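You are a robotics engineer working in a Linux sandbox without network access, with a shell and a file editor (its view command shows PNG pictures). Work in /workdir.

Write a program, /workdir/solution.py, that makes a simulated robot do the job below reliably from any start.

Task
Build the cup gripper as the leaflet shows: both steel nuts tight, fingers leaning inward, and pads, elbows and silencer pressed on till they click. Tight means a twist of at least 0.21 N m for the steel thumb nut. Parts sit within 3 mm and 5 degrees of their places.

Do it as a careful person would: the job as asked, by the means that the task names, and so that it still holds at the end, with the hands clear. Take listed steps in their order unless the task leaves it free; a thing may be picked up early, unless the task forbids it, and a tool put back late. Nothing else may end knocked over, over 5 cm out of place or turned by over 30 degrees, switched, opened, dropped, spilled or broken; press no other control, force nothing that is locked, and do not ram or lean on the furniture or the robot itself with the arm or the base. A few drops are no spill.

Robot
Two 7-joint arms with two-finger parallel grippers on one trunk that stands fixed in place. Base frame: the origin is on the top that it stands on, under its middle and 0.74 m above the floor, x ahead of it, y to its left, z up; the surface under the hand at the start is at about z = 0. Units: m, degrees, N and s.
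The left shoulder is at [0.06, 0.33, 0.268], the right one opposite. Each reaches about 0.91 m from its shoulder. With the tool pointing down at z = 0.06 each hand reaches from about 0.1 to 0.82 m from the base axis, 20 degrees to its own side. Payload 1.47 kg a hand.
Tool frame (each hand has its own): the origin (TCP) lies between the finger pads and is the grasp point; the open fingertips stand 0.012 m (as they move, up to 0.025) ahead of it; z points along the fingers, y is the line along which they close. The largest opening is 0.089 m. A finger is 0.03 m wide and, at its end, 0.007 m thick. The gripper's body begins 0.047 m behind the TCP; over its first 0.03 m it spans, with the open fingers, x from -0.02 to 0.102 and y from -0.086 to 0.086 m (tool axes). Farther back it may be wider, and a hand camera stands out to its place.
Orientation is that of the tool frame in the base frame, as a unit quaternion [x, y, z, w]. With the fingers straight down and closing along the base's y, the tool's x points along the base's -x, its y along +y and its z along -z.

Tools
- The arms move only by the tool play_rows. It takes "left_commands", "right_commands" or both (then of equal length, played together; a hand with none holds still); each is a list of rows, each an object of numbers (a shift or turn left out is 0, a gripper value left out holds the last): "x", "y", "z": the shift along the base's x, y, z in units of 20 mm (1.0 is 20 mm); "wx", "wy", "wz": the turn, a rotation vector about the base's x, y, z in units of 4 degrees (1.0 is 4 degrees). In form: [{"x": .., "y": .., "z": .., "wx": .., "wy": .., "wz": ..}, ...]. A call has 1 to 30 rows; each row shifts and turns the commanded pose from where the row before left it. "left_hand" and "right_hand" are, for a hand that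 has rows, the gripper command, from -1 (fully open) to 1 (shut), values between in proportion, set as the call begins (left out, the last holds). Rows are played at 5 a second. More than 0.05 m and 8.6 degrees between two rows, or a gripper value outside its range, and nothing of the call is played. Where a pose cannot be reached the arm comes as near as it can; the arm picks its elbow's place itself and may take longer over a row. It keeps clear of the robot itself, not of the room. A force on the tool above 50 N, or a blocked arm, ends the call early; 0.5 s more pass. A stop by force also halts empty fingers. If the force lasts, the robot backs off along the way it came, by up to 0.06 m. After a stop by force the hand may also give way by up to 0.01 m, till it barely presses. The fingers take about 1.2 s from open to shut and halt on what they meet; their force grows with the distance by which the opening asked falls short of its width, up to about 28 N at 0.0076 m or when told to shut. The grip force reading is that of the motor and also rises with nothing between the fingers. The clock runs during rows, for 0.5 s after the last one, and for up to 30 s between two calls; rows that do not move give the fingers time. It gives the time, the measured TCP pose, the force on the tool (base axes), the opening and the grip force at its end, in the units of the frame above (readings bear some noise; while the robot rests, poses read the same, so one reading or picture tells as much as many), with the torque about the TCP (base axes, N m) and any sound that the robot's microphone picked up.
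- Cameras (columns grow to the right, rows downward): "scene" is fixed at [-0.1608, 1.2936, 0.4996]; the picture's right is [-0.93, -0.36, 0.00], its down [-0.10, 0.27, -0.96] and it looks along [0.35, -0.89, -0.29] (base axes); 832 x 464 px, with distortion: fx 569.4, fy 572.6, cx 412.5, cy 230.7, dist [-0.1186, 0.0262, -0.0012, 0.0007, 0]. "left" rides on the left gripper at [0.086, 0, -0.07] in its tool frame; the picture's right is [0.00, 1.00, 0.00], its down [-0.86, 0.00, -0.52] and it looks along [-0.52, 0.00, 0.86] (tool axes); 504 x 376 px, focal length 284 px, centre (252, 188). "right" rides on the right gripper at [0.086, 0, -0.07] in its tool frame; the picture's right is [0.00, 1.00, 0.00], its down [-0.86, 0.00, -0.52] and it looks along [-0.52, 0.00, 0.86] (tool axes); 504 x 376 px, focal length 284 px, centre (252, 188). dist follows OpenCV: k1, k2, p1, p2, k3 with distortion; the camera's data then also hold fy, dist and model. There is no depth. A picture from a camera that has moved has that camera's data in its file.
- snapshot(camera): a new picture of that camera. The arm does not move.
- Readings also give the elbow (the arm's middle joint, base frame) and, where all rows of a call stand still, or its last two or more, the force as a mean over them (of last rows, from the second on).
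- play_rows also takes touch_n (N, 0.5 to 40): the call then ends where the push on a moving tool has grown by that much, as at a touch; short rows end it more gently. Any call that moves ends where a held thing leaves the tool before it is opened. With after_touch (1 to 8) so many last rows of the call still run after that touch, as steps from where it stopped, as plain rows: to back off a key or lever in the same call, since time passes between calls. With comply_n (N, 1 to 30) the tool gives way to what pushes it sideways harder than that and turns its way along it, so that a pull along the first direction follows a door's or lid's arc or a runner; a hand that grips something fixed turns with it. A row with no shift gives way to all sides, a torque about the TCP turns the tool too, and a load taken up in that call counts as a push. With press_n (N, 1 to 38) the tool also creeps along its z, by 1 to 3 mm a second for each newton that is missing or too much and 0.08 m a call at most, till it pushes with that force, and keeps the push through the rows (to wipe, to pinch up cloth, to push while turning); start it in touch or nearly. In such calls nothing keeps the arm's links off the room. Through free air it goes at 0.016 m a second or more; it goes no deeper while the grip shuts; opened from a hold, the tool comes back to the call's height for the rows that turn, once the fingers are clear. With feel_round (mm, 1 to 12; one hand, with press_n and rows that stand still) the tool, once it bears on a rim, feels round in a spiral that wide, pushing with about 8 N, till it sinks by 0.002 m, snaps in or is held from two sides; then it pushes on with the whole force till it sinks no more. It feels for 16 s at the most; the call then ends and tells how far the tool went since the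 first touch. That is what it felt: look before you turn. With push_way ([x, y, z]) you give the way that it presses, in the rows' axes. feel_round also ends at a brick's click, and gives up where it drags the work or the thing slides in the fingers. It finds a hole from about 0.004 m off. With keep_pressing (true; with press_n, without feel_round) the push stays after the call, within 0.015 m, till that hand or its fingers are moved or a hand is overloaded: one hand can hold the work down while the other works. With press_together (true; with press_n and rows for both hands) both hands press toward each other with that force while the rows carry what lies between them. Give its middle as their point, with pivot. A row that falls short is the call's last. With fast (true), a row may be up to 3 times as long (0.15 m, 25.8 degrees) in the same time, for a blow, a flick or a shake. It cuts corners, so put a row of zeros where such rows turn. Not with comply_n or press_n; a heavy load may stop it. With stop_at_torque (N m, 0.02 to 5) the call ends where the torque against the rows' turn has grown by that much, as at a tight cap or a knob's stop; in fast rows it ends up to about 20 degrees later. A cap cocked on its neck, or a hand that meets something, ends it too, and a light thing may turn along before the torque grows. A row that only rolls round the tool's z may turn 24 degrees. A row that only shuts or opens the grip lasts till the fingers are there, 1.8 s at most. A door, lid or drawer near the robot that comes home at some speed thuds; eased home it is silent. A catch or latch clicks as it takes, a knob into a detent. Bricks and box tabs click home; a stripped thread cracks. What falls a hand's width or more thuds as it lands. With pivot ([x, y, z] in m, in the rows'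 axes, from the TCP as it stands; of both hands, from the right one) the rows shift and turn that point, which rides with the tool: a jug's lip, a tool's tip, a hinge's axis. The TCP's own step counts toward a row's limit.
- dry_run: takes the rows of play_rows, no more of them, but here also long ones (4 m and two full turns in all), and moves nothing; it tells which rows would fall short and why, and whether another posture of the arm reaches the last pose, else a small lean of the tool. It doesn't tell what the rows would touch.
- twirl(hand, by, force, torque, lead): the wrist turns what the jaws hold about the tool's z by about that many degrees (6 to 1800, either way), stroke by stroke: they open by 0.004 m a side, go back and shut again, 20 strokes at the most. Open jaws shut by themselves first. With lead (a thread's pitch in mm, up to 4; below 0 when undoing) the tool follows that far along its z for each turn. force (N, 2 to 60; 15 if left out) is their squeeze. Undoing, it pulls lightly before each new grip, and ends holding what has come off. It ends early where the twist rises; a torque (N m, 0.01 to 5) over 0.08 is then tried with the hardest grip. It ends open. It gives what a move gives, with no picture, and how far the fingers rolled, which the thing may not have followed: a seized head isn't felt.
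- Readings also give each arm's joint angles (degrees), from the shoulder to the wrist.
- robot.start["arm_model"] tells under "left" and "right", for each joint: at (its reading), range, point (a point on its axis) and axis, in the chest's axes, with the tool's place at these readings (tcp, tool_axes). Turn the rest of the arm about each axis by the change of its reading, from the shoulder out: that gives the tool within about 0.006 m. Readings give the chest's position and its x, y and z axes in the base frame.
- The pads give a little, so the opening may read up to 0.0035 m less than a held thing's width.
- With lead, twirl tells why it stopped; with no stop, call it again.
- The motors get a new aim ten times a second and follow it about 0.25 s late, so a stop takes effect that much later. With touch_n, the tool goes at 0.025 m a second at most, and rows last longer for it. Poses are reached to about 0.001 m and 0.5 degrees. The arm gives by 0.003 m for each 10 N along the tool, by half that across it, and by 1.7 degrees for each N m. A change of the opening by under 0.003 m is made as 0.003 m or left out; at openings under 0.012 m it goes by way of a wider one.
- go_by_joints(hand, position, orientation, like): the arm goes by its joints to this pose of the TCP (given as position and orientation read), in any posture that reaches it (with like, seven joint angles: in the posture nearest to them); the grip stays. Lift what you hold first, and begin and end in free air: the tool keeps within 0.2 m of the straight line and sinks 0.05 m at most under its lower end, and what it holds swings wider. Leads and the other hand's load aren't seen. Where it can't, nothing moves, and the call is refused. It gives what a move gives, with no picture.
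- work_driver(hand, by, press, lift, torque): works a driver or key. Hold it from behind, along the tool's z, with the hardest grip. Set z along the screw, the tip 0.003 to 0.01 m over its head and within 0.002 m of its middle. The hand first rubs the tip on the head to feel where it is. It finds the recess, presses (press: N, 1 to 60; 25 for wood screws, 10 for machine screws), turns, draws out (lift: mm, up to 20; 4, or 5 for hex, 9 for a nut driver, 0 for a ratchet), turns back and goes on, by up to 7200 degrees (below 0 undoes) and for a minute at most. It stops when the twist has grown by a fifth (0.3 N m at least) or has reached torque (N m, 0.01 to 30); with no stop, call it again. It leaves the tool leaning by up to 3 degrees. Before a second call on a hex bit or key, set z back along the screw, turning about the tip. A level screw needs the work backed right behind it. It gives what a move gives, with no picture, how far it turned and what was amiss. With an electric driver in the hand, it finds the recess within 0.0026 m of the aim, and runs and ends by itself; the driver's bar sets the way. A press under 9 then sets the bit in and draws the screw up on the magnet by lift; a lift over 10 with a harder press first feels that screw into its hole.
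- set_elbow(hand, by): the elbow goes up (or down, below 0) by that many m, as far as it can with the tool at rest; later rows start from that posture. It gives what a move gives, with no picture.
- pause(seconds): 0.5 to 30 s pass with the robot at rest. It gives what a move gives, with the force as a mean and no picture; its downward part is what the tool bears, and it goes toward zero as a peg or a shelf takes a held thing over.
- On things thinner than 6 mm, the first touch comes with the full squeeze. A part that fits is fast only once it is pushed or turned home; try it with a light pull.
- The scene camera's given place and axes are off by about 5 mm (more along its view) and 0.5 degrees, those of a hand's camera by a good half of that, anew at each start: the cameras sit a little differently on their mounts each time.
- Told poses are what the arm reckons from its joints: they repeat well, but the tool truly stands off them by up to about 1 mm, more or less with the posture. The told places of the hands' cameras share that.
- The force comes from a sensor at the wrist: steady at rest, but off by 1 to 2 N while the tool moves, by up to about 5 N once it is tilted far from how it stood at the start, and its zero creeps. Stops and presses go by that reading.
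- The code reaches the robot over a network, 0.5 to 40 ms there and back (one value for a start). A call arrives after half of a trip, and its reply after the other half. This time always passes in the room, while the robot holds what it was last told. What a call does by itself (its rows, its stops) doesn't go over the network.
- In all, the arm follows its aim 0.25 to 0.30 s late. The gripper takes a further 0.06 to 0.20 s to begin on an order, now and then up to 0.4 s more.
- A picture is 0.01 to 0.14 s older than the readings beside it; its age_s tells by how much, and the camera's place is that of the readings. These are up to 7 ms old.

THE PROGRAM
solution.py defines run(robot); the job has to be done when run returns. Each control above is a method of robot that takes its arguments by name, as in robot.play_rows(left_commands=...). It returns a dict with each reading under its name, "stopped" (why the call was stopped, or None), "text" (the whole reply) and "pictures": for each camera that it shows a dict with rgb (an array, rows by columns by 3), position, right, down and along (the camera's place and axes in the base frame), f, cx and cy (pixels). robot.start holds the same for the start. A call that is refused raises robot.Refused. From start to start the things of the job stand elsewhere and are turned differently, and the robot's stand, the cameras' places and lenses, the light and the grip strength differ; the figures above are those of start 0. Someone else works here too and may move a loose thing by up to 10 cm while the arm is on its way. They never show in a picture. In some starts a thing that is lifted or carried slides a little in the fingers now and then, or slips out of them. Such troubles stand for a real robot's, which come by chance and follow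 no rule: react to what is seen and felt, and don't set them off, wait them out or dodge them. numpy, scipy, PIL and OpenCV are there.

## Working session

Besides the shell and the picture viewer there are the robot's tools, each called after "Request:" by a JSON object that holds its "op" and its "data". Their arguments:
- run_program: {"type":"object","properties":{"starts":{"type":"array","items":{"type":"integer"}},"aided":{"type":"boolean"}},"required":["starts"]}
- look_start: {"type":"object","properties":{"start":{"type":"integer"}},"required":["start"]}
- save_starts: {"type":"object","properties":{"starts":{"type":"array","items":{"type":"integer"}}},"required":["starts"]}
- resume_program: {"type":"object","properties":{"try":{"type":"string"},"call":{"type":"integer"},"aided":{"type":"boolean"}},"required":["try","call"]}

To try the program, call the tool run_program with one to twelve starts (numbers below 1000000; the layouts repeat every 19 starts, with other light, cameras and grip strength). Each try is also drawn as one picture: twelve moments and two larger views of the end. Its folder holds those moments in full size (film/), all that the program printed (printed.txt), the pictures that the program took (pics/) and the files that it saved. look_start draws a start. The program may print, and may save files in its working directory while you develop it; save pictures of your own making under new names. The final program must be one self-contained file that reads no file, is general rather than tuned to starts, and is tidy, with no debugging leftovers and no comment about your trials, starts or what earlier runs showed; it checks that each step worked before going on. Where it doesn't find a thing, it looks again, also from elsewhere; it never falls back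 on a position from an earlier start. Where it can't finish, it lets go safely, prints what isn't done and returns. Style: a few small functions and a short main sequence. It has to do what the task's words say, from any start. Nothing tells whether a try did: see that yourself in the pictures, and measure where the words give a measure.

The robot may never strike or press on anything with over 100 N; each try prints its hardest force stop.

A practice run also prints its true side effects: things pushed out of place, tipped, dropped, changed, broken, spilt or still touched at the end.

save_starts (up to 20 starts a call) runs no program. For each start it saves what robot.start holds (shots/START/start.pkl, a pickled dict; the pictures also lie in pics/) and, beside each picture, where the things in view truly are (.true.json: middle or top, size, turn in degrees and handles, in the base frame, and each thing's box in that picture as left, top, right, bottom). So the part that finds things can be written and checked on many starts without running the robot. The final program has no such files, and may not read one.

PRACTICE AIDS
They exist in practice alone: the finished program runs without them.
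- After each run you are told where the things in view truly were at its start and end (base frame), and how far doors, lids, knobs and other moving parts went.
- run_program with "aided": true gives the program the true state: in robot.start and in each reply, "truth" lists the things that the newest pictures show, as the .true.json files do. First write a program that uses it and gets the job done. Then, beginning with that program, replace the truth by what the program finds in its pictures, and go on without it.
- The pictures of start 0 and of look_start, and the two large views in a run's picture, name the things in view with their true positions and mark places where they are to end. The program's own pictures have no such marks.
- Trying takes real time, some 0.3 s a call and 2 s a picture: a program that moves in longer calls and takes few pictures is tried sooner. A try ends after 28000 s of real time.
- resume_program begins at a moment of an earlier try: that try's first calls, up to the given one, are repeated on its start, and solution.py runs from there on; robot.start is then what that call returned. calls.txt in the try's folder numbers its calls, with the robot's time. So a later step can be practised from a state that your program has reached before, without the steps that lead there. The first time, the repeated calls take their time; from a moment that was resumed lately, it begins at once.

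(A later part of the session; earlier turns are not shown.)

Request:
{"op": "run_program", "data": {"starts": [141,142,143,144,145,146,147,148]}}

```text
start 141: the program ran to its end; ended at 1756 s after 793 calls; force stops 0; side effects: none; picture: runs/045_start141/film.png
truly, at the start (base frame, m): wedge piston middle [0.3, 0.289, 0.024], turned 124.0 degrees; sliding jaw middle [0.37, -0.145, 0.021], turned 9.0 degrees; cup finger middle [0.293, -0.263, 0.038], turned -10.0 degrees; sliding jaw middle [0.215, -0.288, 0.021], turned 114.0 degrees; cup finger middle [0.167, -0.053, 0.038], turned 77.0 degrees; guide cover middle [0.354, 0.106, 0.006], turned -84.0 degrees; finger pad middle [0.257, -0.192, 0.013], turned 77.0 degrees; finger pad middle [0.304, -0.054, 0.013], turned -160.0 degrees; steel thumb nut middle [0.074, -0.101, 0.011], turned -53.0 degrees; air elbow middle [0.355, 0.292, 0.007], turned 53.0 degrees; steel thumb nut middle [0.231, -0.063, 0.011], turned -57.0 degrees; air elbow middle [0.442, 0.275, 0.007], turned 103.0 degrees; air silencer middle [0.343, 0.368, 0.01], turned 121.0 degrees; gripper leaflet middle [0.563, 0.024, 0.133], turned -91.0 degrees; gripper housing middle [0.238, 0.135, 0.032], turned -90.0 degrees; cavity half middle [0.387, 0.536, 0.044], turned -90.0 degrees
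truly, at the end (base frame, m): wedge piston middle [0.257, 0.135, 0.03], turned 109.0 degrees; sliding jaw middle [0.257, 0.095, 0.045], turned -90.0 degrees; cup finger middle [0.257, 0.093, 0.092], turned -90.0 degrees; sliding jaw middle [0.257, 0.176, 0.045], turned 90.0 degrees; cup finger middle [0.257, 0.178, 0.092], turned 90.0 degrees; guide cover middle [0.257, 0.135, 0.042], turned -90.0 degrees; finger pad middle [0.257, 0.17, 0.125], turned 120.0 degrees; finger pad middle [0.257, 0.101, 0.125], turned -144.0 degrees; steel thumb nut middle [0.257, 0.235, 0.058], turned -90.0 degrees; air elbow middle [0.203, 0.183, 0.03], turned -90.0 degrees; steel thumb nut middle [0.257, 0.035, 0.058], turned -94.0 degrees; air elbow middle [0.203, 0.087, 0.03], turned -91.0 degrees; air silencer middle [0.207, 0.135, 0.034], turned -148.0 degrees; cavity half middle [0.292, 0.612, 0.044], turned 90.0 degrees; cavity half middle [0.292, 0.536, 0.044], turned -90.0 degrees; cavity half middle [0.387, 0.612, 0.044], turned 90.0 degrees
left jaw: stopped in row 3 (right hand): the held thing left the tool; the commanded pose is now the measured one
left elbow: stopped in row 3 (left hand): the held thing left the tool; the commanded pose is now the measured one
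left finger: stopped in row 3 (right hand): the held thing left the tool; the commanded pose is now the measured one
The gripper is built.

start 142: the program ran to its end; ended at 1292 s after 617 calls; force stops 0; side effects: none; picture: runs/045_start142/film.png
truly, at the start (base frame, m): wedge piston middle [0.471, 0.205, 0.024], turned -70.0 degrees; sliding jaw middle [0.262, -0.19, 0.021], turned -97.0 degrees; cup finger middle [0.383, -0.102, 0.038], turned -78.0 degrees; sliding jaw middle [0.369, -0.249, 0.021], turned -47.0 degrees; cup finger middle [0.176, -0.252, 0.038], turned -45.0 degrees; guide cover middle [0.348, 0.084, 0.006], turned 98.0 degrees; finger pad middle [0.485, -0.345, 0.013], turned -132.0 degrees; finger pad middle [0.227, -0.327, 0.013], turned 113.0 degrees; steel thumb nut middle [0.381, -0.402, 0.011], turned 61.0 degrees; air elbow middle [0.202, -0.168, 0.007], turned 60.0 degrees; steel thumb nut middle [0.106, -0.171, 0.011], turned -126.0 degrees; air elbow middle [0.147, -0.011, 0.007], turned 107.0 degrees; air silencer middle [0.323, 0.303, 0.01], turned 12.0 degrees; gripper leaflet middle [0.565, -0.091, 0.133], turned -87.0 degrees; gripper housing middle [0.238, 0.035, 0.032], turned -90.0 degrees; cavity half middle [0.387, 0.437, 0.044], turned -90.0 degrees
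truly, at the end (base frame, m): wedge piston middle [0.257, 0.035, 0.03], turned -115.0 degrees; sliding jaw middle [0.257, -0.006, 0.045], turned -90.0 degrees; cup finger middle [0.257, -0.008, 0.092], turned -90.0 degrees; sliding jaw middle [0.257, 0.077, 0.045], turned 90.0 degrees; cup finger middle [0.257, 0.079, 0.092], turned 92.0 degrees; guide cover middle [0.257, 0.034, 0.042], turned 90.0 degrees; finger pad middle [0.257, 0.0, 0.125], turned 17.0 degrees; finger pad middle [0.257, 0.07, 0.125], turned 174.0 degrees; steel thumb nut middle [0.257, -0.065, 0.058], turned 38.0 degrees; air elbow middle [0.203, -0.013, 0.03], turned -89.0 degrees; steel thumb nut middle [0.257, 0.135, 0.058], turned -129.0 degrees; air elbow middle [0.203, 0.083, 0.03], turned -90.0 degrees; air silencer middle [0.207, 0.035, 0.034], turned -106.0 degrees; core pin middle [0.357, 0.675, 0.072], turned -90.0 degrees; guide bush middle [0.357, 0.625, 0.05], turned -90.0 degrees; core pin middle [0.357, 0.725, 0.072], turned -90.0 degrees
The gripper is built.

start 143: the program ran to its end; ended at 2212 s after 1000 calls; force stops 0; side effects: none; picture: runs/045_start143/film.png
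truly, at the start (base frame, m): wedge piston middle [0.366, 0.156, 0.024], turned 62.0 degrees; sliding jaw middle [0.195, -0.176, 0.021], turned 155.0 degrees; cup finger middle [0.215, -0.406, 0.038], turned -124.0 degrees; sliding jaw middle [0.467, -0.391, 0.021], turned 31.0 degrees; cup finger middle [0.122, -0.237, 0.038], turned -66.0 degrees; guide cover middle [0.348, -0.001, 0.006], turned -89.0 degrees; finger pad middle [0.153, -0.109, 0.013], turned 52.0 degrees; finger pad middle [0.416, -0.117, 0.013], turned -173.0 degrees; steel thumb nut middle [0.368, -0.178, 0.011], turned 28.0 degrees; air elbow middle [0.252, 0.146, 0.007], turned 121.0 degrees; steel thumb nut middle [0.329, -0.354, 0.011], turned 113.0 degrees; air elbow middle [0.184, 0.19, 0.007], turned -169.0 degrees; air silencer middle [0.108, 0.016, 0.01], turned -122.0 degrees; gripper leaflet middle [0.565, -0.022, 0.133], turned -90.0 degrees; gripper housing middle [0.238, -0.015, 0.032], turned -90.0 degrees; cavity half middle [0.387, 0.387, 0.044], turned -90.0 degrees
truly, at the end (base frame, m): wedge piston middle [0.257, -0.015, 0.03], turned -68.0 degrees; sliding jaw middle [0.257, 0.025, 0.045], turned 90.0 degrees; cup finger middle [0.257, -0.057, 0.092], turned -90.0 degrees; sliding jaw middle [0.257, -0.054, 0.045], turned -90.0 degrees; cup finger middle [0.256, 0.028, 0.092], turned 90.0 degrees; guide cover middle [0.256, -0.014, 0.042], turned -90.0 degrees; finger pad middle [0.257, -0.048, 0.125], turned 52.0 degrees; finger pad middle [0.256, 0.019, 0.125], turned -173.0 degrees; steel thumb nut middle [0.257, -0.115, 0.058], turned 81.0 degrees; air elbow middle [0.203, -0.063, 0.03], turned -89.0 degrees; steel thumb nut middle [0.257, 0.085, 0.058],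 turned 151.0 degrees; air elbow middle [0.203, 0.033, 0.03], turned -90.0 degrees; air silencer middle [0.207, -0.015, 0.034], turned -97.0 degrees; core pin middle [0.357, 0.625, 0.072], turned -90.0 degrees; core pin middle [0.357, 0.675, 0.072], turned -90.0 degrees; guide bush middle [0.357, 0.575, 0.05], turned -90.0 degrees
piston: stopped in row 3 (left hand): the held thing left the tool; the commanded pose is now the measured one
piston: the fingers missed the piston
piston: the piston is not where it was
right finger: stopped in row 5 (right hand): the held thing left the tool; the commanded pose is now the measured one
left finger: stopped in row 3 (left hand): the held thing left the tool; the commanded pose is now the measured one
The gripper is built.

start 144: the program ran to its end; ended at 1579 s after 613 calls; force stops 0; side effects: none; picture: runs/045_start144/film.png
truly, at the start (base frame, m): wedge piston middle [0.397, 0.245, 0.024], turned 24.0 degrees; sliding jaw middle [0.031, -0.205, 0.021], turned -50.0 degrees; cup finger middle [0.253, -0.261, 0.038], turned -91.0 degrees; sliding jaw middle [0.138, -0.006, 0.021], turned -136.0 degrees; cup finger middle [0.1, 0.079, 0.038], turned -57.0 degrees; guide cover middle [0.343, 0.011, 0.006], turned 94.0 degrees; finger pad middle [0.295, -0.215, 0.013], turned -117.0 degrees; finger pad middle [0.238, -0.12, 0.013], turned 97.0 degrees; steel thumb nut middle [0.347, -0.225, 0.011], turned 30.0 degrees; air elbow middle [0.24, 0.234, 0.007], turned 67.0 degrees; steel thumb nut middle [0.425, -0.025, 0.011], turned 23.0 degrees; air elbow middle [0.448, 0.311, 0.007], turned -39.0 degrees; air silencer middle [0.316, 0.227, 0.01], turned 4.0 degrees; gripper leaflet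 middle [0.57, -0.019, 0.133], turned -92.0 degrees; cavity half middle [0.387, 0.437, 0.044], turned -90.0 degrees; cavity half middle [0.292, 0.437, 0.044], turned -90.0 degrees
truly, at the end (base frame, m): wedge piston middle [0.256, 0.035, 0.03], turned -20.0 degrees; sliding jaw middle [0.257, 0.075, 0.045], turned 90.0 degrees; cup finger middle [0.256, -0.007, 0.092], turned -90.0 degrees; sliding jaw middle [0.256, -0.005, 0.045], turned -90.0 degrees; cup finger middle [0.256, 0.078, 0.092], turned 89.0 degrees; guide cover middle [0.257, 0.035, 0.042], turned 90.0 degrees; finger pad middle [0.256, 0.07, 0.125], turned -132.0 degrees; finger pad middle [0.256, 0.001, 0.125], turned 111.0 degrees; steel thumb nut middle [0.257, 0.135, 0.058], turned 52.0 degrees; air elbow middle [0.203, 0.084, 0.03], turned -91.0 degrees; steel thumb nut middle [0.256, -0.065, 0.058], turned 0.0 degrees; air elbow middle [0.202, -0.012, 0.03], turned -90.0 degrees; air silencer middle [0.206, 0.036, 0.034], turned 47.0 degrees; core pin middle [0.357, 0.675, 0.072], turned -90.0 degrees; guide bush middle [0.357, 0.625, 0.05], turned -90.0 degrees; core pin middle [0.357, 0.725, 0.072], turned -90.0 degrees
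The gripper is built.

start 145: the program ran to its end; ended at 1487 s after 681 calls; force stops 0; side effects: none; picture: runs/045_start145/film.png
truly, at the start (base frame, m): wedge piston middle [0.428, 0.289, 0.024], turned 176.0 degrees; sliding jaw middle [0.14, -0.077, 0.021], turned 54.0 degrees; cup finger middle [0.372, 0.111, 0.038], turned -153.0 degrees; sliding jaw middle [0.274, -0.227, 0.021], turned 14.0 degrees; cup finger middle [0.187, -0.227, 0.038], turned 87.0 degrees; guide cover middle [0.387, -0.145, 0.006], turned -87.0 degrees; finger pad middle [0.573, -0.355, 0.013], turned -98.0 degrees; finger pad middle [0.297, -0.441, 0.013], turned -135.0 degrees; steel thumb nut middle [0.362, -0.34, 0.011], turned 20.0 degrees; air elbow middle [0.133, 0.017, 0.007], turned -130.0 degrees; steel thumb nut middle [0.47, -0.089, 0.011], turned 49.0 degrees; air elbow middle [0.412, 0.022, 0.007], turned 49.0 degrees; air silencer middle [0.125, 0.161, 0.01], turned 29.0 degrees; cavity half middle [0.437, 0.387, 0.044], turned -90.0 degrees; gripper leaflet middle [0.611, -0.054, 0.133], turned -90.0 degrees; cavity half middle [0.342, 0.387, 0.044], turned -90.0 degrees
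truly, at the end (base frame, m): wedge piston middle [0.307, -0.015, 0.03], turned 177.0 degrees; sliding jaw middle [0.306, 0.025, 0.045], turned 90.0 degrees; cup finger middle [0.306, -0.057, 0.092], turned -90.0 degrees; sliding jaw middle [0.307, -0.055, 0.045], turned -90.0 degrees; cup finger middle [0.306, 0.027, 0.092], turned 90.0 degrees; guide cover middle [0.307, -0.015, 0.042], turned -90.0 degrees; finger pad middle [0.307, -0.049, 0.125], turned -53.0 degrees; finger pad middle [0.306, 0.019, 0.125], turned -149.0 degrees; steel thumb nut middle [0.307, 0.085, 0.058], turned 57.0 degrees; air elbow middle [0.253, 0.033, 0.03], turned -89.0 degrees; steel thumb nut middle [0.307, -0.115, 0.058], turned -3.0 degrees; air elbow middle [0.253, -0.063, 0.03], turned -89.0 degrees; air silencer middle [0.257, -0.015, 0.034], turned -30.0 degrees; core pin middle [0.407, 0.625, 0.072], turned -90.0 degrees; core pin middle [0.407, 0.675, 0.072], turned -90.0 degrees; guide bush middle [0.407, 0.575, 0.05], turned -90.0 degrees
left finger: stopped in row 13 (right hand): the held thing left the tool; the commanded pose is now the measured one
The gripper is built.

start 146: the program ran to its end; ended at 1511 s after 695 calls; force stops 0; side effects: none; picture: runs/045_start146/film.png
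truly, at the start (base frame, m): wedge piston middle [0.294, 0.277, 0.024], turned -112.0 degrees; sliding jaw middle [0.069, -0.197, 0.021], turned 151.0 degrees; cup finger middle [0.086, -0.031, 0.038], turned -154.0 degrees; sliding jaw middle [0.216, -0.303, 0.021], turned 118.0 degrees; cup finger middle [0.31, -0.458, 0.038], turned -113.0 degrees; guide cover middle [0.359, 0.084, 0.006], turned -91.0 degrees; finger pad middle [0.298, -0.314, 0.013], turned -79.0 degrees; finger pad middle [0.443, -0.287, 0.013], turned 24.0 degrees; steel thumb nut middle [0.321, -0.228, 0.011], turned 101.0 degrees; air elbow middle [0.076, 0.052, 0.007], turned 22.0 degrees; steel thumb nut middle [0.372, -0.344, 0.011], turned 54.0 degrees; air elbow middle [0.25, 0.206, 0.007], turned -92.0 degrees; air silencer middle [0.204, 0.262, 0.01], turned -12.0 degrees; gripper leaflet middle [0.526, -0.032, 0.133], turned -95.0 degrees; gripper housing middle [0.238, -0.015, 0.032], turned -90.0 degrees; cavity half middle [0.387, 0.387, 0.044], turned -90.0 degrees
truly, at the end (base frame, m): wedge piston middle [0.257, -0.015, 0.03], turned -105.0 degrees; sliding jaw middle [0.257, 0.026, 0.045], turned 90.0 degrees; cup finger middle [0.257, 0.028, 0.092], turned 90.0 degrees; sliding jaw middle [0.257, -0.055, 0.045], turned -90.0 degrees; cup finger middle [0.257, -0.058, 0.092], turned -90.0 degrees; guide cover middle [0.257, -0.016, 0.042], turned -90.0 degrees; finger pad middle [0.257, -0.049, 0.125], turned -20.0 degrees; finger pad middle [0.257, 0.02, 0.125], turned 174.0 degrees; steel thumb nut middle [0.257, 0.085, 0.058], turned 124.0 degrees; air elbow middle [0.203, 0.033, 0.03], turned -90.0 degrees; steel thumb nut middle [0.257, -0.115, 0.058], turned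 87.0 degrees; air elbow middle [0.203, -0.063, 0.03], turned -89.0 degrees; air silencer middle [0.207, -0.015, 0.034], turned -105.0 degrees; core pin middle [0.357, 0.625, 0.072], turned -90.0 degrees; core pin middle [0.357, 0.675, 0.072], turned -90.0 degrees; guide bush middle [0.357, 0.575, 0.05], turned -90.0 degrees
piston: the piston is not where it was
The gripper is built.

start 147: the program ran to its end; ended at 1304 s after 620 calls; force stops 0; side effects: none; picture: runs/045_start147/film.png
truly, at the start (base frame, m): wedge piston middle [0.184, -0.036, 0.024], turned -117.0 degrees; sliding jaw middle [0.302, 0.037, 0.021], turned -170.0 degrees; cup finger middle [0.464, -0.5, 0.038], turned -46.0 degrees; sliding jaw middle [0.456, -0.159, 0.021], turned 31.0 degrees; cup finger middle [0.326, -0.363, 0.038], turned -53.0 degrees; guide cover middle [0.426, 0.075, 0.006], turned -107.0 degrees; finger pad middle [0.374, -0.165, 0.013], turned -134.0 degrees; finger pad middle [0.465, -0.407, 0.013], turned 166.0 degrees; steel thumb nut middle [0.464, -0.256, 0.011], turned 106.0 degrees; air elbow middle [0.331, 0.096, 0.007], turned -120.0 degrees; steel thumb nut middle [0.182, -0.176, 0.011], turned 37.0 degrees; air elbow middle [0.174, 0.062, 0.007], turned 137.0 degrees; air silencer middle [0.142, 0.173, 0.01], turned 94.0 degrees; cavity half middle [0.437, 0.287, 0.044], turned -90.0 degrees; cavity half middle [0.342, 0.287, 0.044], turned -90.0 degrees; cavity half middle [0.437, 0.362, 0.044], turned 90.0 degrees
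truly, at the end (base frame, m): wedge piston middle [0.307, -0.114, 0.03], turned -102.0 degrees; sliding jaw middle [0.307, -0.074, 0.045], turned 90.0 degrees; cup finger middle [0.306, -0.158, 0.092], turned -89.0 degrees; sliding jaw middle [0.306, -0.155, 0.045], turned -90.0 degrees; cup finger middle [0.307, -0.071, 0.092], turned 91.0 degrees; guide cover middle [0.306, -0.115, 0.042], turned -90.0 degrees; finger pad middle [0.307, -0.08, 0.125], turned -43.0 degrees; finger pad middle [0.306, -0.15, 0.125], turned -133.0 degrees; steel thumb nut middle [0.306, -0.214, 0.058], turned 100.0 degrees; air elbow middle [0.252, -0.066, 0.03], turned -90.0 degrees; steel thumb nut middle [0.306, -0.014, 0.058], turned -1.0 degrees; air elbow middle [0.252, -0.163, 0.03], turned -88.0 degrees; air silencer middle [0.256, -0.115, 0.034], turned -151.0 degrees; core pin middle [0.407, 0.575, 0.072], turned -90.0 degrees; core pin middle [0.407, 0.525, 0.072], turned -90.0 degrees; mould base middle [0.282, 0.55, 0.082], turned -90.0 degrees
The gripper is built.

start 148: the program ran to its end; ended at 1324 s after 626 calls; force stops 0; side effects: none; picture: runs/045_start148/film.png
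truly, at the start (base frame, m): wedge piston middle [0.374, 0.3, 0.024], turned 42.0 degrees; sliding jaw middle [0.349, -0.366, 0.021], turned 55.0 degrees; cup finger middle [0.488, -0.229, 0.038], turned -3.0 degrees; sliding jaw middle [0.17, -0.161, 0.021], turned -57.0 degrees; cup finger middle [0.556, -0.288, 0.038], turned -135.0 degrees; guide cover middle [0.441, 0.01, 0.006], turned -85.0 degrees; finger pad middle [0.359, -0.303, 0.013], turned 168.0 degrees; finger pad middle [0.413, -0.187, 0.013], turned -40.0 degrees; air elbow middle [0.28, 0.225, 0.007], turned 7.0 degrees; steel thumb nut middle [0.193, -0.251, 0.011], turned 84.0 degrees; air elbow middle [0.371, 0.017, 0.007], turned -106.0 degrees; air silencer middle [0.362, 0.197, 0.01], turned -2.0 degrees; gripper housing middle [0.288, 0.035, 0.032], turned -90.0 degrees; gripper leaflet middle [0.608, 0.066, 0.133], turned -85.0 degrees; cavity half middle [0.342, 0.437, 0.044], turned -90.0 degrees; cavity half middle [0.437, 0.437, 0.044], turned -90.0 degrees
truly, at the end (base frame, m): sliding jaw middle [0.307, -0.005, 0.045], turned -90.0 degrees; cup finger middle [0.306, 0.078, 0.092], turned 90.0 degrees; sliding jaw middle [0.306, 0.076, 0.045], turned 90.0 degrees; cup finger middle [0.307, -0.007, 0.092], turned -89.0 degrees; guide cover middle [0.306, 0.035, 0.042], turned -90.0 degrees; finger pad middle [0.306, 0.069, 0.125], turned -132.0 degrees; finger pad middle [0.307, 0.001, 0.125], turned 7.0 degrees; steel thumb nut middle [0.307, -0.065, 0.058], turned -9.0 degrees; air elbow middle [0.253, -0.013, 0.03], turned -89.0 degrees; steel thumb nut middle [0.306, 0.135, 0.058], turned 90.0 degrees; air elbow middle [0.252, 0.083, 0.03], turned -89.0 degrees; air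 silencer middle [0.256, 0.035, 0.034], turned -56.0 degrees; core pin middle [0.407, 0.675, 0.072], turned -90.0 degrees; guide bush middle [0.407, 0.625, 0.05], turned -90.0 degrees; cavity half middle [0.342, 0.512, 0.044], turned 90.0 degrees; core pin middle [0.407, 0.725, 0.072], turned -90.0 degrees
The gripper is built.
```

```bash
cd /workdir && grep -n "trial" solution.py; ls runs/045_start148/film runs/045_start148/pics | head -40
```

```text
675:    """The best fit of a thing of that kind in any attitude near the spot, by ever finer trials round the best."""
runs/045_start148/film:
00_0s.png
01_38s.png
02_64s.png
03_130s.png
04_164s.png
05_241s.png
06_297s.png
07_512s.png
08_658s.png
09_969s.png
10_1134s.png
11_1324s.png

runs/045_start148/pics:
000_left.json
000_left.png
000_right.json
000_right.png
000_scene.json
000_scene.png
014_left.json
014_left.png
016_left.json
016_left.png
019_left.json
019_left.png
021_left.json
021_left.png
024_left.json
024_left.png
026_left.json
026_left.png
029_left.json
029_left.png
031_left.json
031_left.png
034_left.json
034_left.png
042_right.json
```

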